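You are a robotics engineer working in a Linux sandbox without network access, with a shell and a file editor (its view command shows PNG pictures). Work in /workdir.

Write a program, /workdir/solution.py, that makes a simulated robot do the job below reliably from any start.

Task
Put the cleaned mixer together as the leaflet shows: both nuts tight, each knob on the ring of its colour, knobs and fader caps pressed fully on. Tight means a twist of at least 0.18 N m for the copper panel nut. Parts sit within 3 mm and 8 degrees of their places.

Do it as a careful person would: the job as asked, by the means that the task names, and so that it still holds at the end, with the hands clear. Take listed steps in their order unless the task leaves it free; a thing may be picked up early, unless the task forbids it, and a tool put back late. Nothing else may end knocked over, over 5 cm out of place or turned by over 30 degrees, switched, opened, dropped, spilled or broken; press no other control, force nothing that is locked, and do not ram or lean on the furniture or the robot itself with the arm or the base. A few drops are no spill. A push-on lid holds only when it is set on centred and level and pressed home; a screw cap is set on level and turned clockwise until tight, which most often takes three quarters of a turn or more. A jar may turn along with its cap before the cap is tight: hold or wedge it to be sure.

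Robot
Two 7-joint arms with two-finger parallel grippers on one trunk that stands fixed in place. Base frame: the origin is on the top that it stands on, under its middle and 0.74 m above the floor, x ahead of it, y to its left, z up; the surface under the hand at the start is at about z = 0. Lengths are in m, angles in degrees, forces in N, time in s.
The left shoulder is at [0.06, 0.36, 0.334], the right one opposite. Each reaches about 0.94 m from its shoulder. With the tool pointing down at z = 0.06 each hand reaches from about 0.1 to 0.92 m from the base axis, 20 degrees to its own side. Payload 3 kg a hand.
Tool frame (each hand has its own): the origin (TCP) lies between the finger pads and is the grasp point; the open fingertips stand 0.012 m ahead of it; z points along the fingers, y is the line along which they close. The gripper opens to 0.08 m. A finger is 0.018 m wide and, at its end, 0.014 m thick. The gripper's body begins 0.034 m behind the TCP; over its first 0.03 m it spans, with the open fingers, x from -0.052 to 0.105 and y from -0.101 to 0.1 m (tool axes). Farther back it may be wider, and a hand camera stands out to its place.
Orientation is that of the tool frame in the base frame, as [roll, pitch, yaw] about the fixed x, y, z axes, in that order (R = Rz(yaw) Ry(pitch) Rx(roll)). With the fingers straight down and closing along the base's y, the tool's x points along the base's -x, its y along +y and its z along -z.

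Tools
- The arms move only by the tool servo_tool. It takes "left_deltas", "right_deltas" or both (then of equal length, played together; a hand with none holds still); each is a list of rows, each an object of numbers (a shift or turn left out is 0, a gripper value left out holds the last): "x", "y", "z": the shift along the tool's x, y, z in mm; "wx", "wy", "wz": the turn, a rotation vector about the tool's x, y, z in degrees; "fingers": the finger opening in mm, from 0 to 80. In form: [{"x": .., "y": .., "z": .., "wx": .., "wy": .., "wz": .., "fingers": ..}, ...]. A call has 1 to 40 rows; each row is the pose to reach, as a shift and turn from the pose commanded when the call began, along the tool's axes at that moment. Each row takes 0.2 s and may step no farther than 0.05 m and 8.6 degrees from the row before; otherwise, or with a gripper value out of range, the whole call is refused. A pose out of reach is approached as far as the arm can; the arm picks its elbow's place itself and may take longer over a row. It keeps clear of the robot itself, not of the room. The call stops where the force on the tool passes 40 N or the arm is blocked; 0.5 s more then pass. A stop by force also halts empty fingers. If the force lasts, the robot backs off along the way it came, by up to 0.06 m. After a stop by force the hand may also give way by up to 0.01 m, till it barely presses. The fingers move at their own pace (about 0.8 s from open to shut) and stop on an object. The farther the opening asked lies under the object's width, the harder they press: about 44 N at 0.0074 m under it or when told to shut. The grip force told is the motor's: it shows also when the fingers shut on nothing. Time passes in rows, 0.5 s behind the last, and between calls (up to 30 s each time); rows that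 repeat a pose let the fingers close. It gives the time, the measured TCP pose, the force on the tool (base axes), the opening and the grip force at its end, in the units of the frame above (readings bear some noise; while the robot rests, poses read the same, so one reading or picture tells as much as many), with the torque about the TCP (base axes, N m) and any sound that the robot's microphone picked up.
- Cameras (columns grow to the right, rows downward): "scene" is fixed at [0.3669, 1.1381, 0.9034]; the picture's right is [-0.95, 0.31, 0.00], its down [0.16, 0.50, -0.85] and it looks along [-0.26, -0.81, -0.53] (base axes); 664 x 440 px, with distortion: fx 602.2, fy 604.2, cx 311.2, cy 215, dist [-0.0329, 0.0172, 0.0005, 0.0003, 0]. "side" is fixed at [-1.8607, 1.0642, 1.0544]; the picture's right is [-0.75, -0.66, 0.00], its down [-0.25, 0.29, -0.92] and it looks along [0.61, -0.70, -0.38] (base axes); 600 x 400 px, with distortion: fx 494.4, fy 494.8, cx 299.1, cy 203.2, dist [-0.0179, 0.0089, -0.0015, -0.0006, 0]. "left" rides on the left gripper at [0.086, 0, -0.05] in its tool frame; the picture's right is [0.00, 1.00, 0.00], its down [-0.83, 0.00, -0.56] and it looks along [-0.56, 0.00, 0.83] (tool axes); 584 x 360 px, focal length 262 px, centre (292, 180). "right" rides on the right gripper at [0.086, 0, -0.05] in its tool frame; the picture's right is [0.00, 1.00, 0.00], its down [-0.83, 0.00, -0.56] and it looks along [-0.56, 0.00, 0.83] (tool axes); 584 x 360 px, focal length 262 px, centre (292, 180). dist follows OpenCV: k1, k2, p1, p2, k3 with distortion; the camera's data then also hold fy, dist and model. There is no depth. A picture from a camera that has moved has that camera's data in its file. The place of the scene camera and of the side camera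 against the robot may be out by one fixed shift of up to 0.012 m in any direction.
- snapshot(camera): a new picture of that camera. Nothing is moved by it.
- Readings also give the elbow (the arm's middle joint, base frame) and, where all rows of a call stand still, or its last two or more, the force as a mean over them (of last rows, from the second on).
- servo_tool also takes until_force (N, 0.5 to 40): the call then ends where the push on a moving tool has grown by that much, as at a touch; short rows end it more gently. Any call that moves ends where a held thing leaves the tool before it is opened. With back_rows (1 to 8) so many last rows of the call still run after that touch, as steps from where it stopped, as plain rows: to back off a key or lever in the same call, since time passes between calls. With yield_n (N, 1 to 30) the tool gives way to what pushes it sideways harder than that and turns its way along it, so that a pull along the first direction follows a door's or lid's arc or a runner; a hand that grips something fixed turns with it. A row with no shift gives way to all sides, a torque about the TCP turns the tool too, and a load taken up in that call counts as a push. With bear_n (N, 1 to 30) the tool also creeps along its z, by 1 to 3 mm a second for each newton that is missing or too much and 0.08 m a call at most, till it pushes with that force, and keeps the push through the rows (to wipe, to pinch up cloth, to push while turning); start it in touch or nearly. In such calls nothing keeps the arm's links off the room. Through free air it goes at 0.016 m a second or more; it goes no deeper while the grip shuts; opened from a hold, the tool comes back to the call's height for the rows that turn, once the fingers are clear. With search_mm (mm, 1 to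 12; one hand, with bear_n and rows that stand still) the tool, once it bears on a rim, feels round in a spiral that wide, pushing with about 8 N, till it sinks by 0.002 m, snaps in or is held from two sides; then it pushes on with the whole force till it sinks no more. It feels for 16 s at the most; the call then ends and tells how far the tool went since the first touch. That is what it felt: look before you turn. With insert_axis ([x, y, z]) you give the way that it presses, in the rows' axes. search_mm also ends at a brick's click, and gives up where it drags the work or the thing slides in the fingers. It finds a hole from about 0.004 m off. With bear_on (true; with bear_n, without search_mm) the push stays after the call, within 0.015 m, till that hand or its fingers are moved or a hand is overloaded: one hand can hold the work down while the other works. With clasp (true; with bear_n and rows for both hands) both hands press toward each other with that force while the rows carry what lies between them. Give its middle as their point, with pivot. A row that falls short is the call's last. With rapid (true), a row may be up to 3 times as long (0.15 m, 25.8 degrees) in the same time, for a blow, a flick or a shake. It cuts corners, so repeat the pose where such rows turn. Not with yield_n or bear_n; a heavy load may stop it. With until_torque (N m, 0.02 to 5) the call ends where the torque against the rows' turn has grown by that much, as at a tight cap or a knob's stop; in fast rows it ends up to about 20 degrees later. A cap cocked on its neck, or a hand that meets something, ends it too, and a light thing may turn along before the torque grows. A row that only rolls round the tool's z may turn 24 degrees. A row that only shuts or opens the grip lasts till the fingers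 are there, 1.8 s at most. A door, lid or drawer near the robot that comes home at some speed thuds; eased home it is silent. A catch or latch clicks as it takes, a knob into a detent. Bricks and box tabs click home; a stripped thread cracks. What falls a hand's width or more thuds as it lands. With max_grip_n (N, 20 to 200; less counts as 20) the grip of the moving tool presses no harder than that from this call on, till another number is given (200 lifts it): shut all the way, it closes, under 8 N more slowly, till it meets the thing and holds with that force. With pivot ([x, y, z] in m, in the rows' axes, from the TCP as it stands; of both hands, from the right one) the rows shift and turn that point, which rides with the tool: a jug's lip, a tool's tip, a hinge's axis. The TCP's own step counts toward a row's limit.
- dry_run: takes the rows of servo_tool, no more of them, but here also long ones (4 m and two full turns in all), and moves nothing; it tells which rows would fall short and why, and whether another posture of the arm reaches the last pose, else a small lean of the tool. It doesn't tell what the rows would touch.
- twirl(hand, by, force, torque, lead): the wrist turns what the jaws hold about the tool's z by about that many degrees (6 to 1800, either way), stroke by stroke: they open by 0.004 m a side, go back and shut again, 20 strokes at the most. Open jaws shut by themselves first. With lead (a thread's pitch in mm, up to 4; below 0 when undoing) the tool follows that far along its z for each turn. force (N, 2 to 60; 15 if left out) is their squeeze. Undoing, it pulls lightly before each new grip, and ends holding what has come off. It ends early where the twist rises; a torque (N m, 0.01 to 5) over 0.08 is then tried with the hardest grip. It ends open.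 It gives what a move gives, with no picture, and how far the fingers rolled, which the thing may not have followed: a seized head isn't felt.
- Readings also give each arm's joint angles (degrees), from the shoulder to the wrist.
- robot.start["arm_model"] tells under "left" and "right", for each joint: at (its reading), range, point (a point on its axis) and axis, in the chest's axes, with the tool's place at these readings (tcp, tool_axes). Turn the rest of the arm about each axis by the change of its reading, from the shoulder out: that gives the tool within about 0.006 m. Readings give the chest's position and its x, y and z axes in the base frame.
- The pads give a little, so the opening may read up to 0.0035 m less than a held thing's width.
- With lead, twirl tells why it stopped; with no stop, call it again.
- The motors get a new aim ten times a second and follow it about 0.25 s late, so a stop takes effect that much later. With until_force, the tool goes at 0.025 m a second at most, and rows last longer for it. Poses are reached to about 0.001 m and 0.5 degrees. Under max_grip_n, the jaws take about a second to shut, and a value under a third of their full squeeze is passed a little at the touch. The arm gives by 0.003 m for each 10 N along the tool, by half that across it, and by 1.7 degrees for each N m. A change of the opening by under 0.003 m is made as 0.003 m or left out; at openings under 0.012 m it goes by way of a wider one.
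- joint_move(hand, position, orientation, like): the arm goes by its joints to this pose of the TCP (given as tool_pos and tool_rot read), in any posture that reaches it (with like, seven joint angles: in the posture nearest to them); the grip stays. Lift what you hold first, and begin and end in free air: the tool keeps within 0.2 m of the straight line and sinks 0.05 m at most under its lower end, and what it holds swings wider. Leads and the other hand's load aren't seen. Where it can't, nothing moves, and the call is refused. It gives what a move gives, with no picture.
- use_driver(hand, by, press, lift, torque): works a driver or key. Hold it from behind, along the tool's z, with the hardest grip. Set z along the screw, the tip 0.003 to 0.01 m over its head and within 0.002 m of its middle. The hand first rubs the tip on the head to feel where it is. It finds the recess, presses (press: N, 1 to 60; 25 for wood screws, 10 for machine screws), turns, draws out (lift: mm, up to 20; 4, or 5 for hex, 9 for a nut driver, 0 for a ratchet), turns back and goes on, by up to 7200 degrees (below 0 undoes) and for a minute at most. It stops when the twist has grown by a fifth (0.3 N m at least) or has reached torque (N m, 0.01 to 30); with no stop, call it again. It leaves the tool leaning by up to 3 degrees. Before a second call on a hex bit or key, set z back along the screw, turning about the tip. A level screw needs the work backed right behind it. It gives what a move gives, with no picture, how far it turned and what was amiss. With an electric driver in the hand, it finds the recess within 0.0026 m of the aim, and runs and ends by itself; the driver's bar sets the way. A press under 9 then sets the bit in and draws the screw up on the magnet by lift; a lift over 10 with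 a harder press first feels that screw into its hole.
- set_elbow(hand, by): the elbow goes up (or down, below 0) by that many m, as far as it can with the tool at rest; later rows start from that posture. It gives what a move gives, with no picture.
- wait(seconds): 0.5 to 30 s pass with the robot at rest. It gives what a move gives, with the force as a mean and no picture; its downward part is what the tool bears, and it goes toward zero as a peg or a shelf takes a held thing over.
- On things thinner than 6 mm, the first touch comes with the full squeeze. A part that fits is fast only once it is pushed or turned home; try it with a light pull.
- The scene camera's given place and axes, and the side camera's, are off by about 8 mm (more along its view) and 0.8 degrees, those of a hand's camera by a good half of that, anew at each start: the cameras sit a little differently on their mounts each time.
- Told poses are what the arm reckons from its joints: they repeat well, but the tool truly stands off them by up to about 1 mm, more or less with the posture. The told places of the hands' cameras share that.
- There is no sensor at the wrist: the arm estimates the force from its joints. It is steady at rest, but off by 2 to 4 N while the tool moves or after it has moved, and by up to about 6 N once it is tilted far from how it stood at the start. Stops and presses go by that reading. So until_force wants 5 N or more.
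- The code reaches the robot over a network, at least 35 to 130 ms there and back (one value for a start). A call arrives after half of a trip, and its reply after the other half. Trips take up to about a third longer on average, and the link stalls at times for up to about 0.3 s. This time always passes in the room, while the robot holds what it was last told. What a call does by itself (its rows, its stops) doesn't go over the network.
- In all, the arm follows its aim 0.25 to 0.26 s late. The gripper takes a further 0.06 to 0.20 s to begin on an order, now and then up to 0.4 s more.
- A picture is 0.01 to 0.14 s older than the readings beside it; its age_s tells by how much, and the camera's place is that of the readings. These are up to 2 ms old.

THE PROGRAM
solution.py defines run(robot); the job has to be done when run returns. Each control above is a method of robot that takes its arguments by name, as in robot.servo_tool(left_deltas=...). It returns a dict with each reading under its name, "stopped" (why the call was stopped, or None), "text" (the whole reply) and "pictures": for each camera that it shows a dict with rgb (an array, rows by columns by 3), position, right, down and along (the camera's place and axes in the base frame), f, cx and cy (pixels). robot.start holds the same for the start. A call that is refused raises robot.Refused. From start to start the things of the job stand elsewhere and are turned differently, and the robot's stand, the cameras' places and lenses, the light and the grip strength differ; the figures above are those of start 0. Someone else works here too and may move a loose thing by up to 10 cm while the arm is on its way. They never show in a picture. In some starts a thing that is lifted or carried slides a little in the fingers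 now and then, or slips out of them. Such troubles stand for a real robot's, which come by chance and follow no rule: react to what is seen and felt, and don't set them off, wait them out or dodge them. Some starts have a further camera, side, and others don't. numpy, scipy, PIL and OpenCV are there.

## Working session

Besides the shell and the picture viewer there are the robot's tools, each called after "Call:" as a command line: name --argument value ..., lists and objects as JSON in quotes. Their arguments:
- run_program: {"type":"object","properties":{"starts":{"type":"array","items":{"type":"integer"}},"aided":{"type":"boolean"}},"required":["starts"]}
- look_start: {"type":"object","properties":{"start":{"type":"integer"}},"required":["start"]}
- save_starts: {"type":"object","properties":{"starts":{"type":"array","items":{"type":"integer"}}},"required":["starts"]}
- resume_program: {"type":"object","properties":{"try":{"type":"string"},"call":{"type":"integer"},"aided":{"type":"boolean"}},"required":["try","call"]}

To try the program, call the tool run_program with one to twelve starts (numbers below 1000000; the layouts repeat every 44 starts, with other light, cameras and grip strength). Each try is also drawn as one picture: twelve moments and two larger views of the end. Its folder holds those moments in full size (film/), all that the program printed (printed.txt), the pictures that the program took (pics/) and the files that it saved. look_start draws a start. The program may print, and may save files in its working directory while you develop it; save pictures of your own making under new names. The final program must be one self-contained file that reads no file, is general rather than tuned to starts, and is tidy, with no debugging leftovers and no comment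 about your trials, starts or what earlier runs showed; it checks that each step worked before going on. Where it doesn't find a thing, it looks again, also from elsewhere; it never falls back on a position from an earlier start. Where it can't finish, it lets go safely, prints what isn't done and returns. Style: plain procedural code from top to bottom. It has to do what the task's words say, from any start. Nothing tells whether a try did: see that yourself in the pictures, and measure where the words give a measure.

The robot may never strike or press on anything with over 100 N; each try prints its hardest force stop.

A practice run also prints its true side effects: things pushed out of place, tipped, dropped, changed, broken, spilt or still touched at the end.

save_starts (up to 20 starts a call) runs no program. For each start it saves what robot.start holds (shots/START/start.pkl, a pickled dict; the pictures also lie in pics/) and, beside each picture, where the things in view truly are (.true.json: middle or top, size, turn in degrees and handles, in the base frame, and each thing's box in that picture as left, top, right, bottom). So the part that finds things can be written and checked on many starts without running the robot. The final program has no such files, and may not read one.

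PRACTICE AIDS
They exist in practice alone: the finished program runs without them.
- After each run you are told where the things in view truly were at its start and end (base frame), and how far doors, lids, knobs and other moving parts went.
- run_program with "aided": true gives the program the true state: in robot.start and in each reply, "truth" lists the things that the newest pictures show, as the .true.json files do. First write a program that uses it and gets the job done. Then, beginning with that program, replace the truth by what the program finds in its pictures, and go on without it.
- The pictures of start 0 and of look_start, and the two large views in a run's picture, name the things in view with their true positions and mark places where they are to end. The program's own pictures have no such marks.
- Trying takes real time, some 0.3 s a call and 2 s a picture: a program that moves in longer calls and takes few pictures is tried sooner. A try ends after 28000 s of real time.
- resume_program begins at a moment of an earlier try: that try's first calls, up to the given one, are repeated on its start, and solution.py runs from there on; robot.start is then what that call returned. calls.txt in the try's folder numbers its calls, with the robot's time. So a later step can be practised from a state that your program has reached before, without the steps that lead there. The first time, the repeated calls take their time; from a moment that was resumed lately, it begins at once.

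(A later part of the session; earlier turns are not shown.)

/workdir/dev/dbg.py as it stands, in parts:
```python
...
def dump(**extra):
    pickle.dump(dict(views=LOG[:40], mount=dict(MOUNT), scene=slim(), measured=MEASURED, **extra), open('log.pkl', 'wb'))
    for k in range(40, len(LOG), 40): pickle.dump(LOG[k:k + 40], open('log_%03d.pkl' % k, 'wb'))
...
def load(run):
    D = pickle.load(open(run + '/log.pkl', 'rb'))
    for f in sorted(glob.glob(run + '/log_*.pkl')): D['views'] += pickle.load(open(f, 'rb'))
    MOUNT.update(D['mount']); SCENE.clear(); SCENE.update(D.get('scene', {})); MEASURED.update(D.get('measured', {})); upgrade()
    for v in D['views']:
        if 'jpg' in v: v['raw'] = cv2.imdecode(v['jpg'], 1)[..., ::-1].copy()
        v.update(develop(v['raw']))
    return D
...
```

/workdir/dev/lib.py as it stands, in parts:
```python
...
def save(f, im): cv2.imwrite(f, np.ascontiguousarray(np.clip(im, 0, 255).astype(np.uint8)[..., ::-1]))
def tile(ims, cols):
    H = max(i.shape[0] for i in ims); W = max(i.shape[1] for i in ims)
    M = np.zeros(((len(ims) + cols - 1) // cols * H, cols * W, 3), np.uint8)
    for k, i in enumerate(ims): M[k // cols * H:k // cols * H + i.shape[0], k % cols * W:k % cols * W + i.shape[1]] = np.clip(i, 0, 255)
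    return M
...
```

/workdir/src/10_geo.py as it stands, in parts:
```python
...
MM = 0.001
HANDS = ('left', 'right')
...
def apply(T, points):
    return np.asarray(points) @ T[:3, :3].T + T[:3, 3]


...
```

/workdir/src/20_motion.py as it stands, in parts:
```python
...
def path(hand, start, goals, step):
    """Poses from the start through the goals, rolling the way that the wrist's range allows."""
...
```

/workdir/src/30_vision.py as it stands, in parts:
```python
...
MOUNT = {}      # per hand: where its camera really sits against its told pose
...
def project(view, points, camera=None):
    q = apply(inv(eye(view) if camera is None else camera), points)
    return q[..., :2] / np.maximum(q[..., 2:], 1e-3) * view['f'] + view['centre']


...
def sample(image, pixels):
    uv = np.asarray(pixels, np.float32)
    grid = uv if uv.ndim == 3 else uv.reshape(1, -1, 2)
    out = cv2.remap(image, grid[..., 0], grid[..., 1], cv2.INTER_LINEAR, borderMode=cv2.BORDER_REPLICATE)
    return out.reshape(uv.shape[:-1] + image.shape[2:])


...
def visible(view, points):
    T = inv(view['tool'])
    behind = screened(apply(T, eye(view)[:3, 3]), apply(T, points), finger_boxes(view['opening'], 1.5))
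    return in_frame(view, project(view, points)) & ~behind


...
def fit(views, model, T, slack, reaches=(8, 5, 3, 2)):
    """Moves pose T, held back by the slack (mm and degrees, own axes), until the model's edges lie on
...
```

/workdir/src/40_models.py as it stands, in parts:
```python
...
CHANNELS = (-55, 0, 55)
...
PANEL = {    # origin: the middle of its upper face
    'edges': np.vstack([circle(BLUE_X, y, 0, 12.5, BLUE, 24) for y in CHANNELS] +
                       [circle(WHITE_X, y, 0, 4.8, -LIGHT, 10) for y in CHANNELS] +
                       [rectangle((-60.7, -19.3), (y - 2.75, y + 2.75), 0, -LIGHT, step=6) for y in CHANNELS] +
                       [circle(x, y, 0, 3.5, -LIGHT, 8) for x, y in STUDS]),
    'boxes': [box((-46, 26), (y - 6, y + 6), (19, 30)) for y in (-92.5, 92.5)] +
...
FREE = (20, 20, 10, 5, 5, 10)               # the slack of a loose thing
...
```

```bash
cd /workdir && cat > dev/casts.py <<'E'
exec(open('/workdir/dev/lib.py').read())
import os,re
seen={}
for r in sorted(glob.glob('runs/0*')):
    if os.path.exists(r+'/log.pkl') and int(r[5:8])>=20: seen.setdefault(int(r.split('start')[1]),[]).append(r)
rows=[]
plain=np.array([(x,y,0) for x in (-72,-74,-76,-78) for y in range(-80,81,10)]+[(20,y,0) for y in (-38,-17,17,38)])*MM
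white=np.array([(3+9*np.cos(a),y+9*np.sin(a),0) for y in CHANNELS for a in np.arange(8)*np.pi/4])*MM
blue=white+(0.035,0,0)
out={}
for s,rs in sorted(seen.items()):
    for r in rs[::-1]:
        try: D=pickle.load(open(r+'/log.pkl','rb'))
        except Exception: continue
        if isinstance(D,dict) and D['views'] and D['views'][0]['call']<6: break
    else: continue
    MOUNT.update(D['mount'])
    rest=D['scene'].get('rest')
    if rest is None: continue
    for h in HANDS:
        P,W,B=[],[],[]
        for v in [v for v in D['views'] if v['hand']==h][1:5]:
            raw=cv2.imdecode(v['jpg'],1)[...,::-1].copy(); v.update(rgb=cv2.GaussianBlur(np.float32(raw),(0,0),0.6),light=cv2.GaussianBlur((np.float32(raw)/140)**1.5*140,(0,0),0.6))
            T,sh=fit([v],PANEL,rest,FREE,(12,8,6,4,3,2))
            if sh<0.8: continue
            for L,pts in ((P,plain),(W,white),(B,blue)):
                q=apply(T,pts); L.append(np.median(sample(v['rgb'],project(v,q))[visible(v,q)],0))
        if P:
            out[s,h]=(r,np.array(P),np.array(W),np.array(B))
            P,W,B=(np.median(x,0) for x in (P,W,B))
            print(s,h[0],r[5:8],'panel',P.round(),'white',W.round(),'blue',B.round(),'R/G %.2f B/G %.2f | %.2f %.2f'%(P[0]/P[1],P[2]/P[1],W[0]/W[1],W[2]/W[1]),flush=True)
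pickle.dump(out,open('/tmp/casts.pkl','wb'))
E
python3 dev/casts.py
```

```text
0 l 021 panel [159. 166. 171.] white [196. 202. 204.] blue [ 40.  70. 153.] R/G 0.96 B/G 1.03 | 0.97 1.01
0 r 021 panel [108. 111. 115.] white [163. 165. 164.] blue [ 32.  59. 131.] R/G 0.97 B/G 1.03 | 0.99 0.99
1 l 026 panel [134. 139. 147.] white [163. 167. 168.] blue [ 32.  59. 127.] R/G 0.96 B/G 1.05 | 0.98 1.01
1 r 026 panel [123. 132. 140.] white [145. 151. 153.] blue [ 25.  50. 112.] R/G 0.93 B/G 1.06 | 0.96 1.01
2 l 026 panel [172. 185. 189.] white [213. 225. 224.] blue [ 42.  79. 168.] R/G 0.93 B/G 1.03 | 0.95 0.99
2 r 026 panel [136. 139. 138.] white [187. 188. 180.] blue [ 35.  64. 134.] R/G 0.98 B/G 0.99 | 1.00 0.96
3 l 032 panel [173. 177. 179.] white [199. 200. 197.] blue [ 45.  76. 156.] R/G 0.98 B/G 1.01 | 1.00 0.99
3 r 032 panel [121. 121. 120.] white [195. 191. 185.] blue [ 38.  69. 145.] R/G 1.00 B/G 0.99 | 1.02 0.96
4 l 021 panel [156. 156. 148.] white [185. 181. 167.] blue [ 40.  63. 126.] R/G 1.00 B/G 0.95 | 1.02 0.92
4 r 021 panel [89. 88. 82.] white [157. 154. 143.] blue [ 28.  52. 108.] R/G 1.00 B/G 0.92 | 1.02 0.93
5 l 021 panel [142. 152. 152.] white [172. 180. 176.] blue [ 35.  64. 135.] R/G 0.94 B/G 1.00 | 0.96 0.98
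5 r 021 panel [107. 106.  98.] white [175. 176. 165.] blue [ 34.  61. 125.] R/G 1.00 B/G 0.93 | 1.00 0.94
6 l 021 panel [156. 166. 172.] white [182. 192. 193.] blue [ 36.  66. 148.] R/G 0.94 B/G 1.04 | 0.95 1.01
6 r 021 panel [103. 102. 100.] white [154. 150. 145.] blue [ 30.  53. 114.] R/G 1.01 B/G 0.99 | 1.03 0.97
7 l 021 panel [135. 143. 141.] white [171. 177. 170.] blue [ 39.  66. 129.] R/G 0.95 B/G 0.99 | 0.97 0.96
7 r 021 panel [101. 104.  98.] white [144. 146. 136.] blue [ 28.  54. 111.] R/G 0.97 B/G 0.94 | 0.98 0.93
8 l 032 panel [147. 155. 160.] white [185. 192. 192.] blue [ 36.  66. 147.] R/G 0.95 B/G 1.03 | 0.96 1.00
8 r 032 panel [102. 103.  99.] white [149. 150. 143.] blue [ 26.  50. 106.] R/G 0.99 B/G 0.95 | 0.99 0.95
9 l 026 panel [165. 163. 161.] white [194. 187. 178.] blue [ 40.  64. 127.] R/G 1.02 B/G 0.99 | 1.03 0.95
9 r 026 panel [115. 115. 115.] white [167. 162. 158.] blue [ 29.  51. 109.] R/G 1.00 B/G 1.01 | 1.03 0.97
10 l 021 panel [156. 163. 167.] white [194. 200. 196.] blue [ 35.  66. 143.] R/G 0.95 B/G 1.02 | 0.97 0.98
10 r 021 panel [121. 124. 122.] white [180. 179. 172.] blue [ 32.  62. 133.] R/G 0.98 B/G 0.99 | 1.00 0.96
11 l 032 panel [165. 172. 173.] white [204. 208. 201.] blue [ 43.  75. 153.] R/G 0.96 B/G 1.00 | 0.98 0.97
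11 r 032 panel [110. 121. 125.] white [168. 183. 185.] blue [ 29.  62. 136.] R/G 0.90 B/G 1.03 | 0.92 1.01
13 l 026 panel [152. 158. 157.] white [189. 192. 185.] blue [ 36.  67. 140.] R/G 0.97 B/G 1.00 | 0.98 0.96
13 r 026 panel [134. 139. 139.] white [183. 186. 180.] blue [ 34.  66. 137.] R/G 0.96 B/G 1.00 | 0.98 0.97
14 l 021 panel [177. 181. 180.] white [217. 218. 211.] blue [ 43.  74. 155.] R/G 0.98 B/G 1.00 | 0.99 0.96
14 r 021 panel [124. 125. 123.] white [178. 177. 170.] blue [ 33.  60. 127.] R/G 0.99 B/G 0.99 | 1.01 0.96
15 l 032 panel [151. 157. 163.] white [198. 202. 205.] blue [ 40.  70. 149.] R/G 0.96 B/G 1.04 | 0.98 1.01
15 r 032 panel [111. 117. 121.] white [152. 159. 161.] blue [ 29.  58. 129.] R/G 0.95 B/G 1.03 | 0.96 1.01
16 l 026 panel [154. 161. 163.] white [188. 193. 188.] blue [ 42.  72. 143.] R/G 0.96 B/G 1.01 | 0.97 0.98
16 r 026 panel [96. 99. 97.] white [150. 154. 148.] blue [ 29.  55. 117.] R/G 0.97 B/G 0.97 | 0.97 0.96
18 l 032 panel [176. 180. 175.] white [210. 212. 201.] blue [ 45.  75. 150.] R/G 0.98 B/G 0.97 | 0.99 0.95
18 r 032 panel [117. 117. 110.] white [151. 148. 134.] blue [ 30.  54. 105.] R/G 1.00 B/G 0.94 | 1.02 0.90
19 l 026 panel [140. 141. 142.] white [173. 171. 167.] blue [ 33.  58. 126.] R/G 1.00 B/G 1.01 | 1.01 0.98
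19 r 026 panel [127. 133. 136.] white [164. 168. 167.] blue [ 29.  57. 125.] R/G 0.96 B/G 1.02 | 0.98 0.99
20 l 028 panel [145. 152. 150.] white [168. 173. 166.] blue [ 37.  69. 137.] R/G 0.95 B/G 0.99 | 0.97 0.96
20 r 028 panel [84. 88. 88.] white [144. 149. 144.] blue [ 26.  53. 114.] R/G 0.95 B/G 1.00 | 0.97 0.97
21 l 028 panel [139. 140. 131.] white [170. 168. 154.] blue [ 39.  65. 123.] R/G 0.99 B/G 0.94 | 1.01 0.91
21 r 028 panel [92. 94. 89.] white [152. 153. 145.] blue [ 27.  54. 112.] R/G 0.98 B/G 0.94 | 0.99 0.95
22 l 028 panel [164. 167. 165.] white [187. 188. 181.] blue [ 43.  72. 141.] R/G 0.98 B/G 0.99 | 1.00 0.96
22 r 028 panel [78. 76. 74.] white [139. 133. 127.] blue [24. 45. 98.] R/G 1.03 B/G 0.97 | 1.04 0.96
23 l 028 panel [144. 143. 143.] white [203. 199. 194.] blue [ 45.  75. 149.] R/G 1.01 B/G 1.00 | 1.02 0.98
23 r 028 panel [128. 126. 122.] white [163. 155. 145.] blue [ 33.  54. 107.] R/G 1.01 B/G 0.96 | 1.05 0.93
24 l 028 panel [146. 141. 134.] white [177. 169. 156.] blue [ 43.  63. 118.] R/G 1.03 B/G 0.95 | 1.05 0.92
24 r 028 panel [77. 76. 70.] white [135. 133. 120.] blue [24. 48. 98.] R/G 1.01 B/G 0.92 | 1.02 0.91
25 l 032 panel [193. 196. 190.] white [236. 236. 222.] blue [ 50.  85. 172.] R/G 0.99 B/G 0.97 | 1.00 0.94
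25 r 032 panel [114. 125. 123.] white [177. 193. 189.] blue [ 33.  67. 143.] R/G 0.91 B/G 0.98 | 0.92 0.98
26 l 028 panel [199. 189. 178.] white [237. 221. 203.] blue [ 57.  88. 160.] R/G 1.05 B/G 0.94 | 1.07 0.92
26 r 028 panel [112. 109. 101.] white [184. 179. 166.] blue [ 34.  62. 126.] R/G 1.02 B/G 0.92 | 1.03 0.93
27 l 028 panel [165. 170. 174.] white [203. 207. 205.] blue [ 42.  76. 159.] R/G 0.97 B/G 1.02 | 0.98 0.99
27 r 028 panel [133. 136. 138.] white [201. 201. 197.] blue [ 37.  70. 151.] R/G 0.98 B/G 1.02 | 1.00 0.98
28 l 028 panel [167. 167. 173.] white [200. 197. 196.] blue [ 42.  70. 151.] R/G 1.00 B/G 1.03 | 1.01 0.99
28 r 028 panel [94. 96. 96.] white [141. 142. 143.] blue [ 26.  49. 111.] R/G 0.99 B/G 1.01 | 0.99 1.00
29 l 028 panel [178. 182. 173.] white [204. 205. 189.] blue [ 46.  78. 145.] R/G 0.98 B/G 0.95 | 1.00 0.92
29 r 028 panel [115. 117. 111.] white [171. 174. 165.] blue [ 33.  61. 126.] R/G 0.98 B/G 0.95 | 0.98 0.95
44 l 033 panel [159. 164. 168.] white [197. 199. 198.] blue [ 46.  77. 158.] R/G 0.97 B/G 1.02 | 0.99 1.00
44 r 033 panel [88. 92. 92.] white [131. 133. 129.] blue [ 25.  49. 106.] R/G 0.96 B/G 1.00 | 0.98 0.97
45 l 036 panel [159. 164. 167.] white [199. 203. 198.] blue [ 39.  72. 156.] R/G 0.97 B/G 1.02 | 0.98 0.98
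45 r 036 panel [118. 132. 139.] white [169. 185. 189.] blue [ 30.  63. 140.] R/G 0.89 B/G 1.05 | 0.91 1.02
46 l 033 panel [155. 159. 160.] white [191. 193. 187.] blue [ 38.  67. 142.] R/G 0.97 B/G 1.01 | 0.99 0.97
46 r 033 panel [121. 124. 125.] white [172. 174. 169.] blue [ 30.  59. 126.] R/G 0.97 B/G 1.00 | 0.99 0.97
47 l 036 panel [147. 151. 157.] white [181. 182. 182.] blue [ 38.  66. 138.] R/G 0.97 B/G 1.03 | 1.00 1.00
47 r 036 panel [113. 114. 115.] white [175. 176. 174.] blue [ 32.  62. 136.] R/G 0.99 B/G 1.01 | 0.99 0.99
48 l 036 panel [187. 199. 204.] white [225. 234. 234.] blue [ 51.  88. 178.] R/G 0.94 B/G 1.03 | 0.96 1.00
48 r 036 panel [102. 107. 107.] white [167. 171. 171.] blue [ 31.  61. 133.] R/G 0.96 B/G 1.00 | 0.98 1.00
49 l 033 panel [147. 158. 162.] white [175. 184. 184.] blue [ 36.  65. 136.] R/G 0.93 B/G 1.03 | 0.95 1.00
49 r 033 panel [108. 105.  98.] white [176. 173. 161.] blue [ 35.  61. 124.] R/G 1.02 B/G 0.93 | 1.02 0.93
50 l 033 panel [152. 167. 172.] white [187. 202. 202.] blue [ 43.  78. 165.] R/G 0.91 B/G 1.03 | 0.93 1.00
50 r 033 panel [114. 115. 111.] white [181. 182. 176.] blue [ 34.  63. 134.] R/G 0.99 B/G 0.97 | 1.00 0.97
51 l 036 panel [160. 160. 153.] white [203. 200. 187.] blue [ 43.  69. 137.] R/G 1.00 B/G 0.95 | 1.02 0.93
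51 r 036 panel [107. 109. 103.] white [149. 149. 137.] blue [ 30.  54. 109.] R/G 0.99 B/G 0.95 | 1.00 0.92
52 l 033 panel [138. 144. 145.] white [171. 174. 171.] blue [ 35.  63. 138.] R/G 0.96 B/G 1.01 | 0.98 0.98
52 r 033 panel [121. 123. 118.] white [186. 188. 183.] blue [ 34.  65. 137.] R/G 0.99 B/G 0.96 | 0.99 0.97
53 l 036 panel [187. 184. 178.] white [222. 214. 202.] blue [ 52.  84. 166.] R/G 1.02 B/G 0.97 | 1.04 0.94
53 r 036 panel [143. 144. 137.] white [210. 208. 195.] blue [ 45.  80. 160.] R/G 1.00 B/G 0.96 | 1.01 0.94
54 l 036 panel [166. 172. 169.] white [207. 212. 204.] blue [ 48.  79. 153.] R/G 0.96 B/G 0.98 | 0.98 0.96
54 r 036 panel [104. 107. 104.] white [171. 173. 164.] blue [ 33.  65. 134.] R/G 0.97 B/G 0.97 | 0.99 0.95
55 l 036 panel [118. 120. 119.] white [145. 146. 139.] blue [ 26.  49. 105.] R/G 0.98 B/G 0.99 | 0.99 0.95
55 r 036 panel [114. 115. 113.] white [162. 162. 155.] blue [ 28.  54. 113.] R/G 0.99 B/G 0.98 | 1.00 0.96
56 l 036 panel [134. 136. 143.] white [157. 156. 159.] blue [ 34.  57. 121.] R/G 0.99 B/G 1.05 | 1.01 1.02
56 r 036 panel [ 93.  98. 103.] white [146. 152. 158.] blue [ 25.  52. 120.] R/G 0.95 B/G 1.05 | 0.96 1.04
57 l 033 panel [148. 157. 161.] white [171. 178. 177.] blue [ 36.  63. 134.] R/G 0.94 B/G 1.03 | 0.96 1.00
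57 r 033 panel [81. 92. 99.] white [132. 146. 154.] blue [ 22.  50. 118.] R/G 0.88 B/G 1.08 | 0.90 1.05
58 l 033 panel [160. 159. 158.] white [192. 188. 181.] blue [ 42.  66. 139.] R/G 1.01 B/G 1.00 | 1.02 0.96
58 r 033 panel [101. 102.  97.] white [171. 171. 163.] blue [ 33.  60. 125.] R/G 0.99 B/G 0.96 | 1.00 0.95
59 l 036 panel [139. 139. 145.] white [184. 180. 183.] blue [ 37.  62. 137.] R/G 1.00 B/G 1.05 | 1.02 1.02
59 r 036 panel [104.  95.  91.] white [149. 136. 128.] blue [26. 46. 98.] R/G 1.09 B/G 0.96 | 1.10 0.94
60 l 036 panel [166. 172. 173.] white [203. 208. 203.] blue [ 44.  77. 155.] R/G 0.97 B/G 1.01 | 0.98 0.98
60 r 036 panel [119. 122. 120.] white [174. 175. 169.] blue [ 36.  65. 134.] R/G 0.97 B/G 0.98 | 0.99 0.97
61 l 033 panel [104. 104.  96.] white [130. 127. 115.] blue [25. 45. 91.] R/G 1.01 B/G 0.93 | 1.03 0.91
61 r 033 panel [113. 109.  99.] white [147. 139. 123.] blue [31. 49. 96.] R/G 1.04 B/G 0.91 | 1.06 0.88
62 l 033 panel [143. 151. 152.] white [181. 186. 182.] blue [ 34.  62. 132.] R/G 0.95 B/G 1.01 | 0.97 0.98
62 r 033 panel [97. 99. 95.] white [123. 124. 115.] blue [25. 44. 89.] R/G 0.97 B/G 0.96 | 0.99 0.93
63 l 033 panel [163. 159. 152.] white [194. 186. 173.] blue [ 43.  68. 131.] R/G 1.02 B/G 0.96 | 1.04 0.93
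63 r 033 panel [105. 102.  95.] white [138. 131. 120.] blue [27. 47. 96.] R/G 1.03 B/G 0.93 | 1.05 0.92
64 l 036 panel [142. 149. 151.] white [173. 177. 174.] blue [ 34.  61. 132.] R/G 0.96 B/G 1.02 | 0.98 0.99
64 r 036 panel [ 99. 103. 104.] white [157. 163. 162.] blue [ 29.  56. 124.] R/G 0.96 B/G 1.01 | 0.97 1.00
65 l 036 panel [147. 145. 147.] white [174. 168. 164.] blue [ 35.  58. 125.] R/G 1.01 B/G 1.01 | 1.04 0.98
65 r 036 panel [107. 106. 103.] white [161. 161. 156.] blue [ 30.  55. 117.] R/G 1.01 B/G 0.97 | 1.00 0.97
66 l 041 panel [150. 154. 156.] white [188. 190. 185.] blue [ 37.  67. 144.] R/G 0.97 B/G 1.02 | 0.99 0.97
66 r 041 panel [120. 121. 118.] white [176. 175. 167.] blue [ 30.  58. 123.] R/G 0.99 B/G 0.97 | 1.00 0.95
67 l 033 panel [144. 149. 146.] white [179. 183. 175.] blue [ 41.  70. 141.] R/G 0.97 B/G 0.98 | 0.98 0.96
67 r 033 panel [120. 121. 116.] white [150. 148. 140.] blue [ 28.  50. 103.] R/G 0.99 B/G 0.96 | 1.02 0.95
68 l 041 panel [133. 132. 127.] white [169. 166. 155.] blue [ 35.  58. 114.] R/G 1.00 B/G 0.96 | 1.02 0.93
68 r 041 panel [104. 100.  91.] white [156. 148. 135.] blue [ 30.  53. 104.] R/G 1.04 B/G 0.91 | 1.05 0.91
69 l 033 panel [106. 113. 111.] white [134. 139. 132.] blue [24. 48. 98.] R/G 0.94 B/G 0.99 | 0.96 0.95
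69 r 033 panel [ 98. 100.  97.] white [144. 144. 134.] blue [25. 48. 99.] R/G 0.98 B/G 0.97 | 1.00 0.93
70 l 041 panel [149. 153. 155.] white [184. 185. 183.] blue [ 38.  65. 138.] R/G 0.97 B/G 1.01 | 0.99 0.99
70 r 041 panel [125. 127. 123.] white [197. 195. 183.] blue [ 38.  69. 142.] R/G 0.99 B/G 0.97 | 1.01 0.94
71 l 041 panel [140. 140. 137.] white [174. 172. 163.] blue [ 38.  62. 127.] R/G 1.00 B/G 0.98 | 1.02 0.95
71 r 041 panel [87. 90. 86.] white [135. 137. 131.] blue [ 24.  47. 100.] R/G 0.97 B/G 0.96 | 0.98 0.95
72 l 041 panel [164. 169. 165.] white [199. 201. 191.] blue [ 43.  75. 150.] R/G 0.97 B/G 0.97 | 0.99 0.95
72 r 041 panel [116. 121. 120.] white [163. 168. 162.] blue [ 31.  59. 123.] R/G 0.95 B/G 0.99 | 0.97 0.96
73 l 041 panel [152. 166. 173.] white [186. 200. 201.] blue [ 37.  71. 158.] R/G 0.91 B/G 1.04 | 0.93 1.00
73 r 041 panel [123. 122. 118.] white [178. 173. 163.] blue [ 31.  57. 122.] R/G 1.01 B/G 0.97 | 1.03 0.94
88 l 041 panel [165. 157. 148.] white [205. 193. 178.] blue [ 42.  67. 133.] R/G 1.06 B/G 0.95 | 1.07 0.92
88 r 041 panel [99. 98. 97.] white [152. 148. 143.] blue [ 30.  54. 117.] R/G 1.01 B/G 0.99 | 1.03 0.96
89 l 037 panel [151. 155. 154.] white [184. 185. 178.] blue [ 39.  66. 133.] R/G 0.97 B/G 0.99 | 0.99 0.96
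89 r 037 panel [115. 114. 107.] white [151. 146. 133.] blue [ 28.  50. 101.] R/G 1.01 B/G 0.94 | 1.03 0.91
90 l 041 panel [152. 149. 139.] white [184. 177. 161.] blue [ 38.  61. 122.] R/G 1.02 B/G 0.93 | 1.03 0.91
90 r 041 panel [75. 73. 68.] white [124. 120. 109.] blue [21. 40. 83.] R/G 1.02 B/G 0.92 | 1.03 0.91
91 l 037 panel [158. 167. 168.] white [197. 203. 199.] blue [ 44.  76. 157.] R/G 0.95 B/G 1.01 | 0.97 0.98
91 r 037 panel [125. 136. 137.] white [185. 196. 194.] blue [ 35.  70. 150.] R/G 0.92 B/G 1.01 | 0.95 0.99
92 l 037 panel [199. 197. 187.] white [234. 229. 212.] blue [ 52.  82. 161.] R/G 1.01 B/G 0.95 | 1.02 0.93
92 r 037 panel [109. 111. 105.] white [179. 178. 163.] blue [ 33.  61. 122.] R/G 0.98 B/G 0.94 | 1.00 0.92
95 l 037 panel [114. 129. 141.] white [147. 163. 173.] blue [ 30.  57. 128.] R/G 0.89 B/G 1.09 | 0.91 1.06
95 r 037 panel [113. 110. 108.] white [166. 158. 154.] blue [ 31.  55. 119.] R/G 1.03 B/G 0.99 | 1.05 0.97
97 l 037 panel [148. 155. 160.] white [184. 192. 191.] blue [ 36.  70. 151.] R/G 0.95 B/G 1.03 | 0.96 1.00
97 r 037 panel [106. 113. 112.] white [166. 173. 167.] blue [ 30.  60. 129.] R/G 0.94 B/G 0.99 | 0.96 0.96
98 l 037 panel [131. 142. 143.] white [168. 178. 175.] blue [ 31.  60. 131.] R/G 0.93 B/G 1.01 | 0.95 0.98
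98 r 037 panel [105. 107. 103.] white [151. 152. 143.] blue [ 26.  51. 108.] R/G 0.98 B/G 0.96 | 0.99 0.94
99 l 037 panel [156. 162. 171.] white [193. 195. 200.] blue [ 39.  68. 152.] R/G 0.96 B/G 1.06 | 0.99 1.02
99 r 037 panel [117. 120. 120.] white [160. 161. 158.] blue [ 30.  57. 125.] R/G 0.98 B/G 1.00 | 0.99 0.98
100 l 037 panel [165. 183. 193.] white [202. 217. 223.] blue [ 41.  79. 173.] R/G 0.90 B/G 1.06 | 0.93 1.02
100 r 037 panel [122. 122. 121.] white [189. 190. 187.] blue [ 37.  67. 146.] R/G 1.00 B/G 0.99 | 1.00 0.98
102 l 041 panel [152. 156. 159.] white [193. 194. 191.] blue [ 37.  67. 145.] R/G 0.98 B/G 1.02 | 1.00 0.98
102 r 041 panel [129. 130. 127.] white [188. 186. 178.] blue [ 34.  64. 135.] R/G 0.99 B/G 0.98 | 1.01 0.95
103 l 037 panel [160. 157. 163.] white [207. 202. 202.] blue [ 45.  75. 156.] R/G 1.01 B/G 1.04 | 1.02 1.00
103 r 037 panel [129. 132. 138.] white [182. 183. 186.] blue [ 36.  68. 152.] R/G 0.97 B/G 1.05 | 0.99 1.02
104 l 037 panel [172. 167. 163.] white [208. 199. 189.] blue [ 45.  73. 145.] R/G 1.03 B/G 0.98 | 1.04 0.95
104 r 037 panel [139. 140. 140.] white [215. 216. 212.] blue [ 43.  78. 166.] R/G 0.99 B/G 1.00 | 1.00 0.98
106 l 041 panel [175. 177. 172.] white [219. 218. 204.] blue [ 43.  74. 152.] R/G 0.99 B/G 0.97 | 1.00 0.94
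106 r 041 panel [179. 118.  92.] white [222. 145. 109.] blue [45. 49. 82.] R/G 1.52 B/G 0.78 | 1.54 0.75
108 l 037 panel [158. 165. 166.] white [189. 195. 190.] blue [ 41.  71. 145.] R/G 0.95 B/G 1.01 | 0.97 0.97
108 r 037 panel [87. 88. 83.] white [139. 140. 132.] blue [24. 46. 99.] R/G 0.99 B/G 0.94 | 0.99 0.95
109 l 037 panel [144. 151. 151.] white [179. 183. 176.] blue [ 35.  62. 133.] R/G 0.96 B/G 1.00 | 0.98 0.96
109 r 037 panel [110. 112. 109.] white [158. 160. 154.] blue [ 28.  53. 113.] R/G 0.98 B/G 0.97 | 0.99 0.96
111 l 041 panel [151. 161. 163.] white [185. 195. 191.] blue [ 40.  72. 154.] R/G 0.93 B/G 1.01 | 0.95 0.98
111 r 041 panel [114. 116. 113.] white [141. 143. 132.] blue [26. 46. 94.] R/G 0.98 B/G 0.97 | 0.99 0.93
113 l 041 panel [146. 145. 140.] white [181. 177. 166.] blue [ 35.  61. 126.] R/G 1.01 B/G 0.96 | 1.02 0.94
113 r 041 panel [104. 106. 111.] white [168. 170. 174.] blue [ 29.  58. 133.] R/G 0.98 B/G 1.05 | 0.99 1.02
```

```bash
cd /workdir && cat > /tmp/a.py <<'E'
exec(open('/workdir/dev/lib.py').read())
ims=[cv2.imread('runs/041_start106/pics/%s.png'%n)[...,::-1] for n in ('000_left','000_right','003_left','004_right','000_scene','108_right')]
ims+=[cv2.imread(glob.glob('runs/033_start62/pics/000_%s.png'%n)[0])[...,::-1] for n in ('left','right')]
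save('/tmp/p.png',tile(ims,2))
E
python3 /tmp/a.py; cat runs/041_start106/pics/000_right.json
```

```text
{"position": [0.4136, -0.3336, 0.399], "right": [0.0007, 1.0, 0.0008], "down": [0.8266, -0.001, 0.5628], "along": [0.5628, 0.0003, -0.8266], "f": 261.6, "cx": 292.0, "cy": 180.0, "age_s": 0.025}
```

View /tmp/p.png

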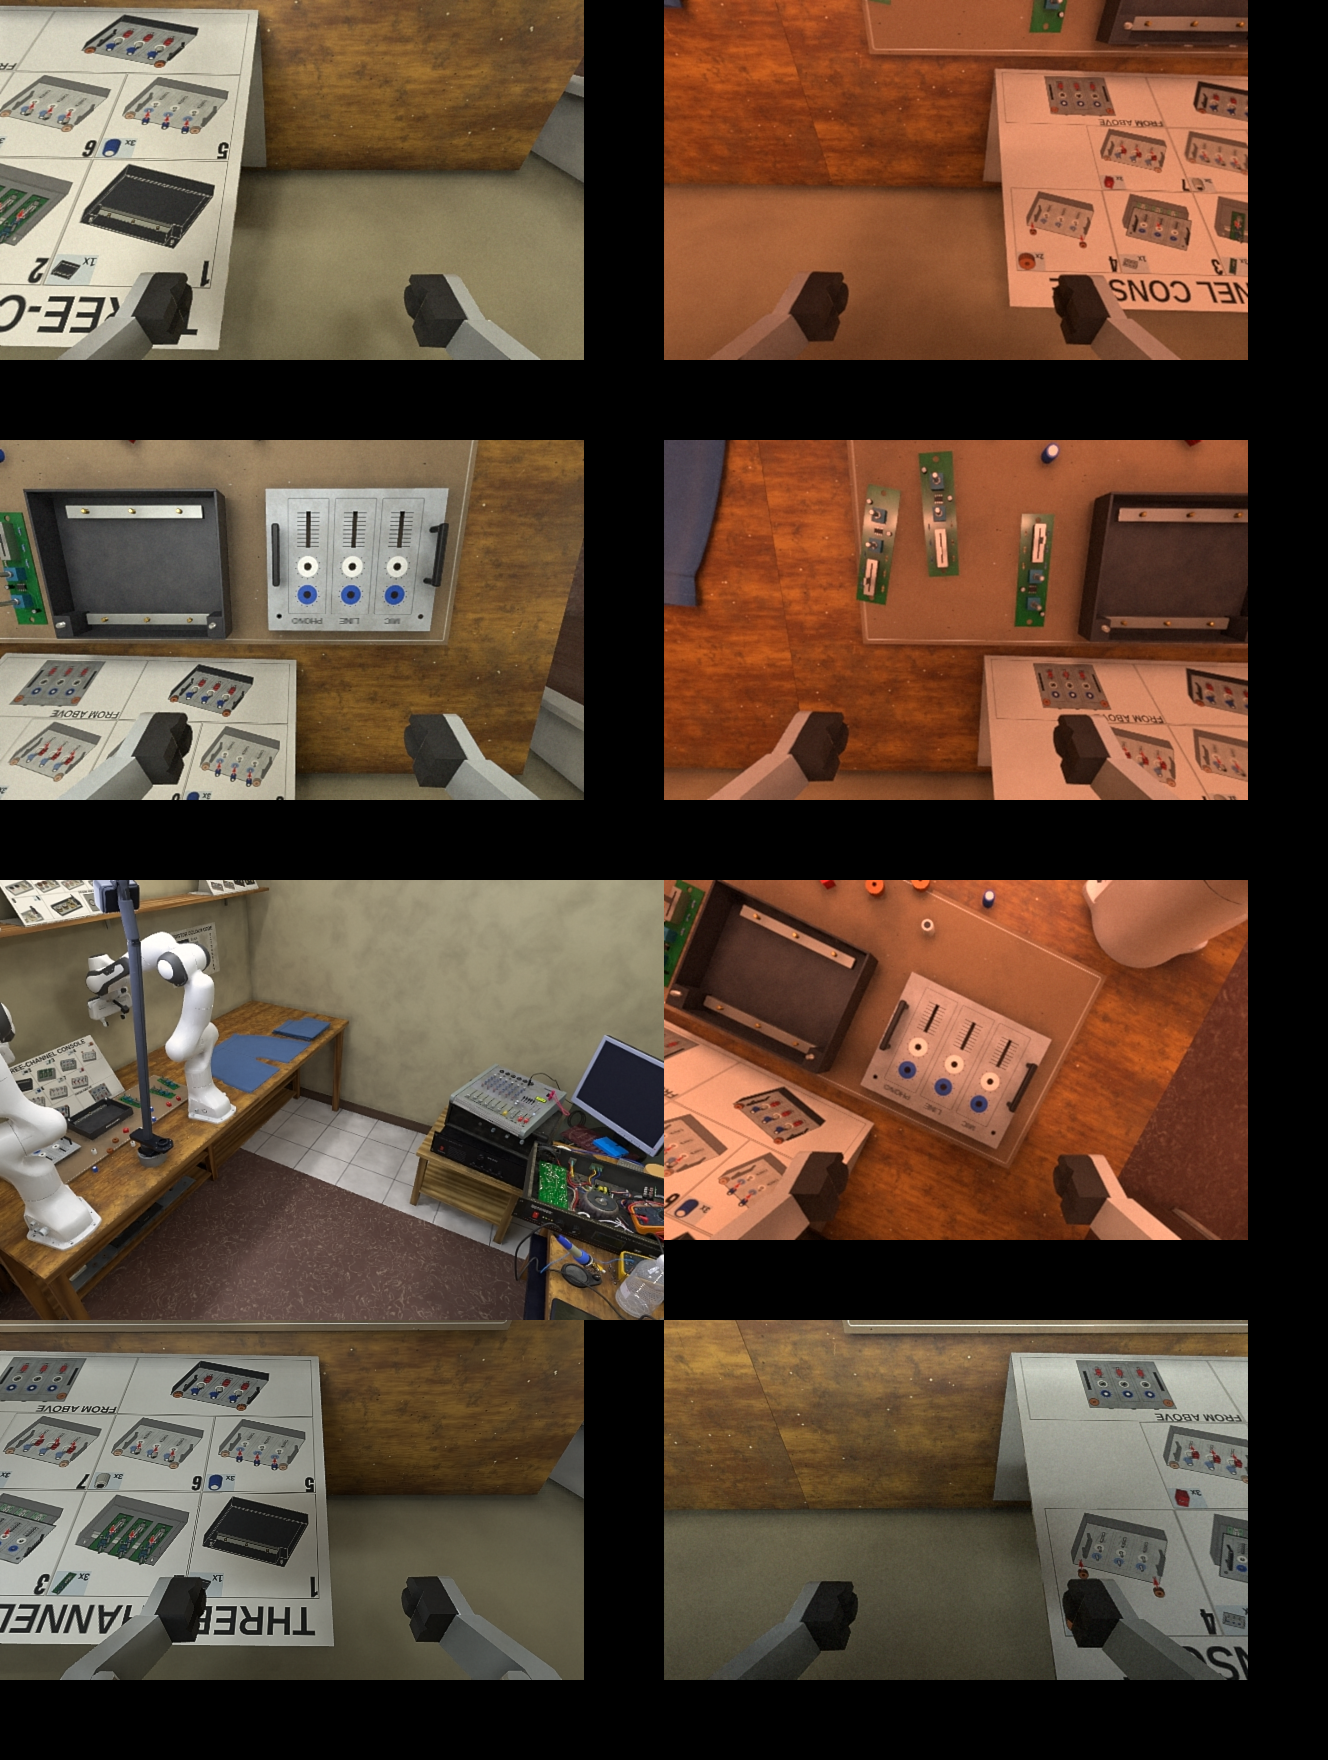

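Call:
save_starts --starts '[132,133,134,135,136,137,138,139,140,141,142,143,144,145,146,147,148,149,150,151]'

```text
shots/132: start.pkl, pics/000_scene.true.json, pics/000_right.true.json, pics/000_left.true.json, pics/000_side.true.json
shots/133: start.pkl, pics/000_scene.true.json, pics/000_right.true.json, pics/000_left.true.json, pics/000_side.true.json
shots/134: start.pkl, pics/000_scene.true.json, pics/000_right.true.json, pics/000_left.true.json, pics/000_side.true.json
shots/135: start.pkl, pics/000_scene.true.json, pics/000_right.true.json, pics/000_left.true.json, pics/000_side.true.json
shots/136: start.pkl, pics/000_scene.true.json, pics/000_right.true.json, pics/000_left.true.json, pics/000_side.true.json
shots/137: start.pkl, pics/000_scene.true.json, pics/000_right.true.json, pics/000_left.true.json, pics/000_side.true.json
shots/138: start.pkl, pics/000_scene.true.json, pics/000_right.true.json, pics/000_left.true.json, pics/000_side.true.json
shots/139: start.pkl, pics/000_scene.true.json, pics/000_right.true.json, pics/000_left.true.json, pics/000_side.true.json
shots/140: start.pkl, pics/000_scene.true.json, pics/000_right.true.json, pics/000_left.true.json, pics/000_side.true.json
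shots/141: start.pkl, pics/000_scene.true.json, pics/000_right.true.json, pics/000_left.true.json, pics/000_side.true.json
shots/142: start.pkl, pics/000_scene.true.json, pics/000_right.true.json, pics/000_left.true.json, pics/000_side.true.json
shots/143: start.pkl, pics/000_scene.true.json, pics/000_right.true.json, pics/000_left.true.json, pics/000_side.true.json
shots/144: start.pkl, pics/000_scene.true.json, pics/000_right.true.json, pics/000_left.true.json, pics/000_side.true.json
shots/145: start.pkl, pics/000_scene.true.json, pics/000_right.true.json, pics/000_left.true.json, pics/000_side.true.json
shots/146: start.pkl, pics/000_scene.true.json, pics/000_right.true.json, pics/000_left.true.json, pics/000_side.true.json
shots/147: start.pkl, pics/000_scene.true.json, pics/000_right.true.json, pics/000_left.true.json, pics/000_side.true.json
shots/148: start.pkl, pics/000_scene.true.json, pics/000_right.true.json, pics/000_left.true.json, pics/000_side.true.json
shots/149: start.pkl, pics/000_scene.true.json, pics/000_right.true.json, pics/000_left.true.json, pics/000_side.true.json
shots/150: start.pkl, pics/000_scene.true.json, pics/000_right.true.json, pics/000_left.true.json, pics/000_side.true.json
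shots/151: start.pkl, pics/000_scene.true.json, pics/000_right.true.json, pics/000_left.true.json, pics/000_side.true.json
```

```bash
cd /workdir; ls shots/132 shots/132/pics
```

```text
shots/132:
pics
start.pkl

shots/132/pics:
000_left.json
000_left.png
000_left.true.json
000_right.json
000_right.png
000_right.true.json
000_scene.json
000_scene.png
000_scene.true.json
000_side.json
000_side.png
000_side.true.json
```

Call:
save_starts --starts '[152,153,154,155,156,157,158,159,160,161,176,177,178,179,180,181,182,183,184,185]'

```text
shots/152: start.pkl, pics/000_scene.true.json, pics/000_right.true.json, pics/000_left.true.json, pics/000_side.true.json
shots/153: start.pkl, pics/000_scene.true.json, pics/000_right.true.json, pics/000_left.true.json, pics/000_side.true.json
shots/154: start.pkl, pics/000_scene.true.json, pics/000_right.true.json, pics/000_left.true.json, pics/000_side.true.json
shots/155: start.pkl, pics/000_scene.true.json, pics/000_right.true.json, pics/000_left.true.json, pics/000_side.true.json
shots/156: start.pkl, pics/000_scene.true.json, pics/000_right.true.json, pics/000_left.true.json, pics/000_side.true.json
shots/157: start.pkl, pics/000_scene.true.json, pics/000_right.true.json, pics/000_left.true.json, pics/000_side.true.json
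shots/158: start.pkl, pics/000_scene.true.json, pics/000_right.true.json, pics/000_left.true.json, pics/000_side.true.json
shots/159: start.pkl, pics/000_scene.true.json, pics/000_right.true.json, pics/000_left.true.json, pics/000_side.true.json
shots/160: start.pkl, pics/000_scene.true.json, pics/000_right.true.json, pics/000_left.true.json, pics/000_side.true.json
shots/161: start.pkl, pics/000_scene.true.json, pics/000_right.true.json, pics/000_left.true.json, pics/000_side.true.json
shots/176: start.pkl, pics/000_scene.true.json, pics/000_right.true.json, pics/000_left.true.json, pics/000_side.true.json
shots/177: start.pkl, pics/000_scene.true.json, pics/000_right.true.json, pics/000_left.true.json, pics/000_side.true.json
shots/178: start.pkl, pics/000_scene.true.json, pics/000_right.true.json, pics/000_left.true.json, pics/000_side.true.json
shots/179: start.pkl, pics/000_scene.true.json, pics/000_right.true.json, pics/000_left.true.json, pics/000_side.true.json
shots/180: start.pkl, pics/000_scene.true.json, pics/000_right.true.json, pics/000_left.true.json, pics/000_side.true.json
shots/181: start.pkl, pics/000_scene.true.json, pics/000_right.true.json, pics/000_left.true.json, pics/000_side.true.json
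shots/182: start.pkl, pics/000_scene.true.json, pics/000_right.true.json, pics/000_left.true.json, pics/000_side.true.json
shots/183: start.pkl, pics/000_scene.true.json, pics/000_right.true.json, pics/000_left.true.json, pics/000_side.true.json
shots/184: start.pkl, pics/000_scene.true.json, pics/000_right.true.json, pics/000_left.true.json, pics/000_side.true.json
shots/185: start.pkl, pics/000_scene.true.json, pics/000_right.true.json, pics/000_left.true.json, pics/000_side.true.json
```

Call:
save_starts --starts '[186,187,188,189,190,191,192,193,194,195,196,197,198,199,200,201,202,203,204,205]'

```text
shots/186: start.pkl, pics/000_scene.true.json, pics/000_right.true.json, pics/000_left.true.json, pics/000_side.true.json
shots/187: start.pkl, pics/000_scene.true.json, pics/000_right.true.json, pics/000_left.true.json, pics/000_side.true.json
shots/188: start.pkl, pics/000_scene.true.json, pics/000_right.true.json, pics/000_left.true.json, pics/000_side.true.json
shots/189: start.pkl, pics/000_scene.true.json, pics/000_right.true.json, pics/000_left.true.json, pics/000_side.true.json
shots/190: start.pkl, pics/000_scene.true.json, pics/000_right.true.json, pics/000_left.true.json, pics/000_side.true.json
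shots/191: start.pkl, pics/000_scene.true.json, pics/000_right.true.json, pics/000_left.true.json, pics/000_side.true.json
shots/192: start.pkl, pics/000_scene.true.json, pics/000_right.true.json, pics/000_left.true.json, pics/000_side.true.json
shots/193: start.pkl, pics/000_scene.true.json, pics/000_right.true.json, pics/000_left.true.json, pics/000_side.true.json
shots/194: start.pkl, pics/000_scene.true.json, pics/000_right.true.json, pics/000_left.true.json, pics/000_side.true.json
shots/195: start.pkl, pics/000_scene.true.json, pics/000_right.true.json, pics/000_left.true.json, pics/000_side.true.json
shots/196: start.pkl, pics/000_scene.true.json, pics/000_right.true.json, pics/000_left.true.json, pics/000_side.true.json
shots/197: start.pkl, pics/000_scene.true.json, pics/000_right.true.json, pics/000_left.true.json, pics/000_side.true.json
shots/198: start.pkl, pics/000_scene.true.json, pics/000_right.true.json, pics/000_left.true.json, pics/000_side.true.json
shots/199: start.pkl, pics/000_scene.true.json, pics/000_right.true.json, pics/000_left.true.json, pics/000_side.true.json
shots/200: start.pkl, pics/000_scene.true.json, pics/000_right.true.json, pics/000_left.true.json, pics/000_side.true.json
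shots/201: start.pkl, pics/000_scene.true.json, pics/000_right.true.json, pics/000_left.true.json, pics/000_side.true.json
shots/202: start.pkl, pics/000_scene.true.json, pics/000_right.true.json, pics/000_left.true.json, pics/000_side.true.json
shots/203: start.pkl, pics/000_scene.true.json, pics/000_right.true.json, pics/000_left.true.json, pics/000_side.true.json
shots/204: start.pkl, pics/000_scene.true.json, pics/000_right.true.json, pics/000_left.true.json, pics/000_side.true.json
shots/205: start.pkl, pics/000_scene.true.json, pics/000_right.true.json, pics/000_left.true.json, pics/000_side.true.json
```

Call:
save_starts --starts '[220,221,222,223,224,225,226,227,228,229,230,231,232,233,234,235,236,237,238,239]'

```text
shots/220: start.pkl, pics/000_scene.true.json, pics/000_right.true.json, pics/000_left.true.json, pics/000_side.true.json
shots/221: start.pkl, pics/000_scene.true.json, pics/000_right.true.json, pics/000_left.true.json, pics/000_side.true.json
shots/222: start.pkl, pics/000_scene.true.json, pics/000_right.true.json, pics/000_left.true.json, pics/000_side.true.json
shots/223: start.pkl, pics/000_scene.true.json, pics/000_right.true.json, pics/000_left.true.json, pics/000_side.true.json
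shots/224: start.pkl, pics/000_scene.true.json, pics/000_right.true.json, pics/000_left.true.json, pics/000_side.true.json
shots/225: start.pkl, pics/000_scene.true.json, pics/000_right.true.json, pics/000_left.true.json, pics/000_side.true.json
shots/226: start.pkl, pics/000_scene.true.json, pics/000_right.true.json, pics/000_left.true.json, pics/000_side.true.json
shots/227: start.pkl, pics/000_scene.true.json, pics/000_right.true.json, pics/000_left.true.json, pics/000_side.true.json
shots/228: start.pkl, pics/000_scene.true.json, pics/000_right.true.json, pics/000_left.true.json, pics/000_side.true.json
shots/229: start.pkl, pics/000_scene.true.json, pics/000_right.true.json, pics/000_left.true.json, pics/000_side.true.json
shots/230: start.pkl, pics/000_scene.true.json, pics/000_right.true.json, pics/000_left.true.json, pics/000_side.true.json
shots/231: start.pkl, pics/000_scene.true.json, pics/000_right.true.json, pics/000_left.true.json, pics/000_side.true.json
shots/232: start.pkl, pics/000_scene.true.json, pics/000_right.true.json, pics/000_left.true.json, pics/000_side.true.json
shots/233: start.pkl, pics/000_scene.true.json, pics/000_right.true.json, pics/000_left.true.json, pics/000_side.true.json
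shots/234: start.pkl, pics/000_scene.true.json, pics/000_right.true.json, pics/000_left.true.json, pics/000_side.true.json
shots/235: start.pkl, pics/000_scene.true.json, pics/000_right.true.json, pics/000_left.true.json, pics/000_side.true.json
shots/236: start.pkl, pics/000_scene.true.json, pics/000_right.true.json, pics/000_left.true.json, pics/000_side.true.json
shots/237: start.pkl, pics/000_scene.true.json, pics/000_right.true.json, pics/000_left.true.json, pics/000_side.true.json
shots/238: start.pkl, pics/000_scene.true.json, pics/000_right.true.json, pics/000_left.true.json, pics/000_side.true.json
shots/239: start.pkl, pics/000_scene.true.json, pics/000_right.true.json, pics/000_left.true.json, pics/000_side.true.json
```

Call:
save_starts --starts '[240,241,242,243,244,245,246,247,248,249,264,265,266,267,268,269,270,271,272,273]'

```text
shots/240: start.pkl, pics/000_scene.true.json, pics/000_right.true.json, pics/000_left.true.json, pics/000_side.true.json
shots/241: start.pkl, pics/000_scene.true.json, pics/000_right.true.json, pics/000_left.true.json, pics/000_side.true.json
shots/242: start.pkl, pics/000_scene.true.json, pics/000_right.true.json, pics/000_left.true.json, pics/000_side.true.json
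shots/243: start.pkl, pics/000_scene.true.json, pics/000_right.true.json, pics/000_left.true.json, pics/000_side.true.json
shots/244: start.pkl, pics/000_scene.true.json, pics/000_right.true.json, pics/000_left.true.json, pics/000_side.true.json
shots/245: start.pkl, pics/000_scene.true.json, pics/000_right.true.json, pics/000_left.true.json, pics/000_side.true.json
shots/246: start.pkl, pics/000_scene.true.json, pics/000_right.true.json, pics/000_left.true.json, pics/000_side.true.json
shots/247: start.pkl, pics/000_scene.true.json, pics/000_right.true.json, pics/000_left.true.json, pics/000_side.true.json
shots/248: start.pkl, pics/000_scene.true.json, pics/000_right.true.json, pics/000_left.true.json, pics/000_side.true.json
shots/249: start.pkl, pics/000_scene.true.json, pics/000_right.true.json, pics/000_left.true.json, pics/000_side.true.json
shots/264: start.pkl, pics/000_scene.true.json, pics/000_right.true.json, pics/000_left.true.json, pics/000_side.true.json
shots/265: start.pkl, pics/000_scene.true.json, pics/000_right.true.json, pics/000_left.true.json, pics/000_side.true.json
shots/266: start.pkl, pics/000_scene.true.json, pics/000_right.true.json, pics/000_left.true.json, pics/000_side.true.json
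shots/267: start.pkl, pics/000_scene.true.json, pics/000_right.true.json, pics/000_left.true.json, pics/000_side.true.json
shots/268: start.pkl, pics/000_scene.true.json, pics/000_right.true.json, pics/000_left.true.json, pics/000_side.true.json
shots/269: start.pkl, pics/000_scene.true.json, pics/000_right.true.json, pics/000_left.true.json, pics/000_side.true.json
shots/270: start.pkl, pics/000_scene.true.json, pics/000_right.true.json, pics/000_left.true.json, pics/000_side.true.json
shots/271: start.pkl, pics/000_scene.true.json, pics/000_right.true.json, pics/000_left.true.json, pics/000_side.true.json
shots/272: start.pkl, pics/000_scene.true.json, pics/000_right.true.json, pics/000_left.true.json, pics/000_side.true.json
shots/273: start.pkl, pics/000_scene.true.json, pics/000_right.true.json, pics/000_left.true.json, pics/000_side.true.json
```

Call:
save_starts --starts '[274,275,276,277,278,279,280,281,282,283,284,285,286,287,288,289,290,291,292,293]'

```text
shots/274: start.pkl, pics/000_scene.true.json, pics/000_right.true.json, pics/000_left.true.json, pics/000_side.true.json
shots/275: start.pkl, pics/000_scene.true.json, pics/000_right.true.json, pics/000_left.true.json, pics/000_side.true.json
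shots/276: start.pkl, pics/000_scene.true.json, pics/000_right.true.json, pics/000_left.true.json, pics/000_side.true.json
shots/277: start.pkl, pics/000_scene.true.json, pics/000_right.true.json, pics/000_left.true.json, pics/000_side.true.json
shots/278: start.pkl, pics/000_scene.true.json, pics/000_right.true.json, pics/000_left.true.json, pics/000_side.true.json
shots/279: start.pkl, pics/000_scene.true.json, pics/000_right.true.json, pics/000_left.true.json, pics/000_side.true.json
shots/280: start.pkl, pics/000_scene.true.json, pics/000_right.true.json, pics/000_left.true.json, pics/000_side.true.json
shots/281: start.pkl, pics/000_scene.true.json, pics/000_right.true.json, pics/000_left.true.json, pics/000_side.true.json
shots/282: start.pkl, pics/000_scene.true.json, pics/000_right.true.json, pics/000_left.true.json, pics/000_side.true.json
shots/283: start.pkl, pics/000_scene.true.json, pics/000_right.true.json, pics/000_left.true.json, pics/000_side.true.json
shots/284: start.pkl, pics/000_scene.true.json, pics/000_right.true.json, pics/000_left.true.json, pics/000_side.true.json
shots/285: start.pkl, pics/000_scene.true.json, pics/000_right.true.json, pics/000_left.true.json, pics/000_side.true.json
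shots/286: start.pkl, pics/000_scene.true.json, pics/000_right.true.json, pics/000_left.true.json, pics/000_side.true.json
shots/287: start.pkl, pics/000_scene.true.json, pics/000_right.true.json, pics/000_left.true.json, pics/000_side.true.json
shots/288: start.pkl, pics/000_scene.true.json, pics/000_right.true.json, pics/000_left.true.json, pics/000_side.true.json
shots/289: start.pkl, pics/000_scene.true.json, pics/000_right.true.json, pics/000_left.true.json, pics/000_side.true.json
shots/290: start.pkl, pics/000_scene.true.json, pics/000_right.true.json, pics/000_left.true.json, pics/000_side.true.json
shots/291: start.pkl, pics/000_scene.true.json, pics/000_right.true.json, pics/000_left.true.json, pics/000_side.true.json
shots/292: start.pkl, pics/000_scene.true.json, pics/000_right.true.json, pics/000_left.true.json, pics/000_side.true.json
shots/293: start.pkl, pics/000_scene.true.json, pics/000_right.true.json, pics/000_left.true.json, pics/000_side.true.json
```

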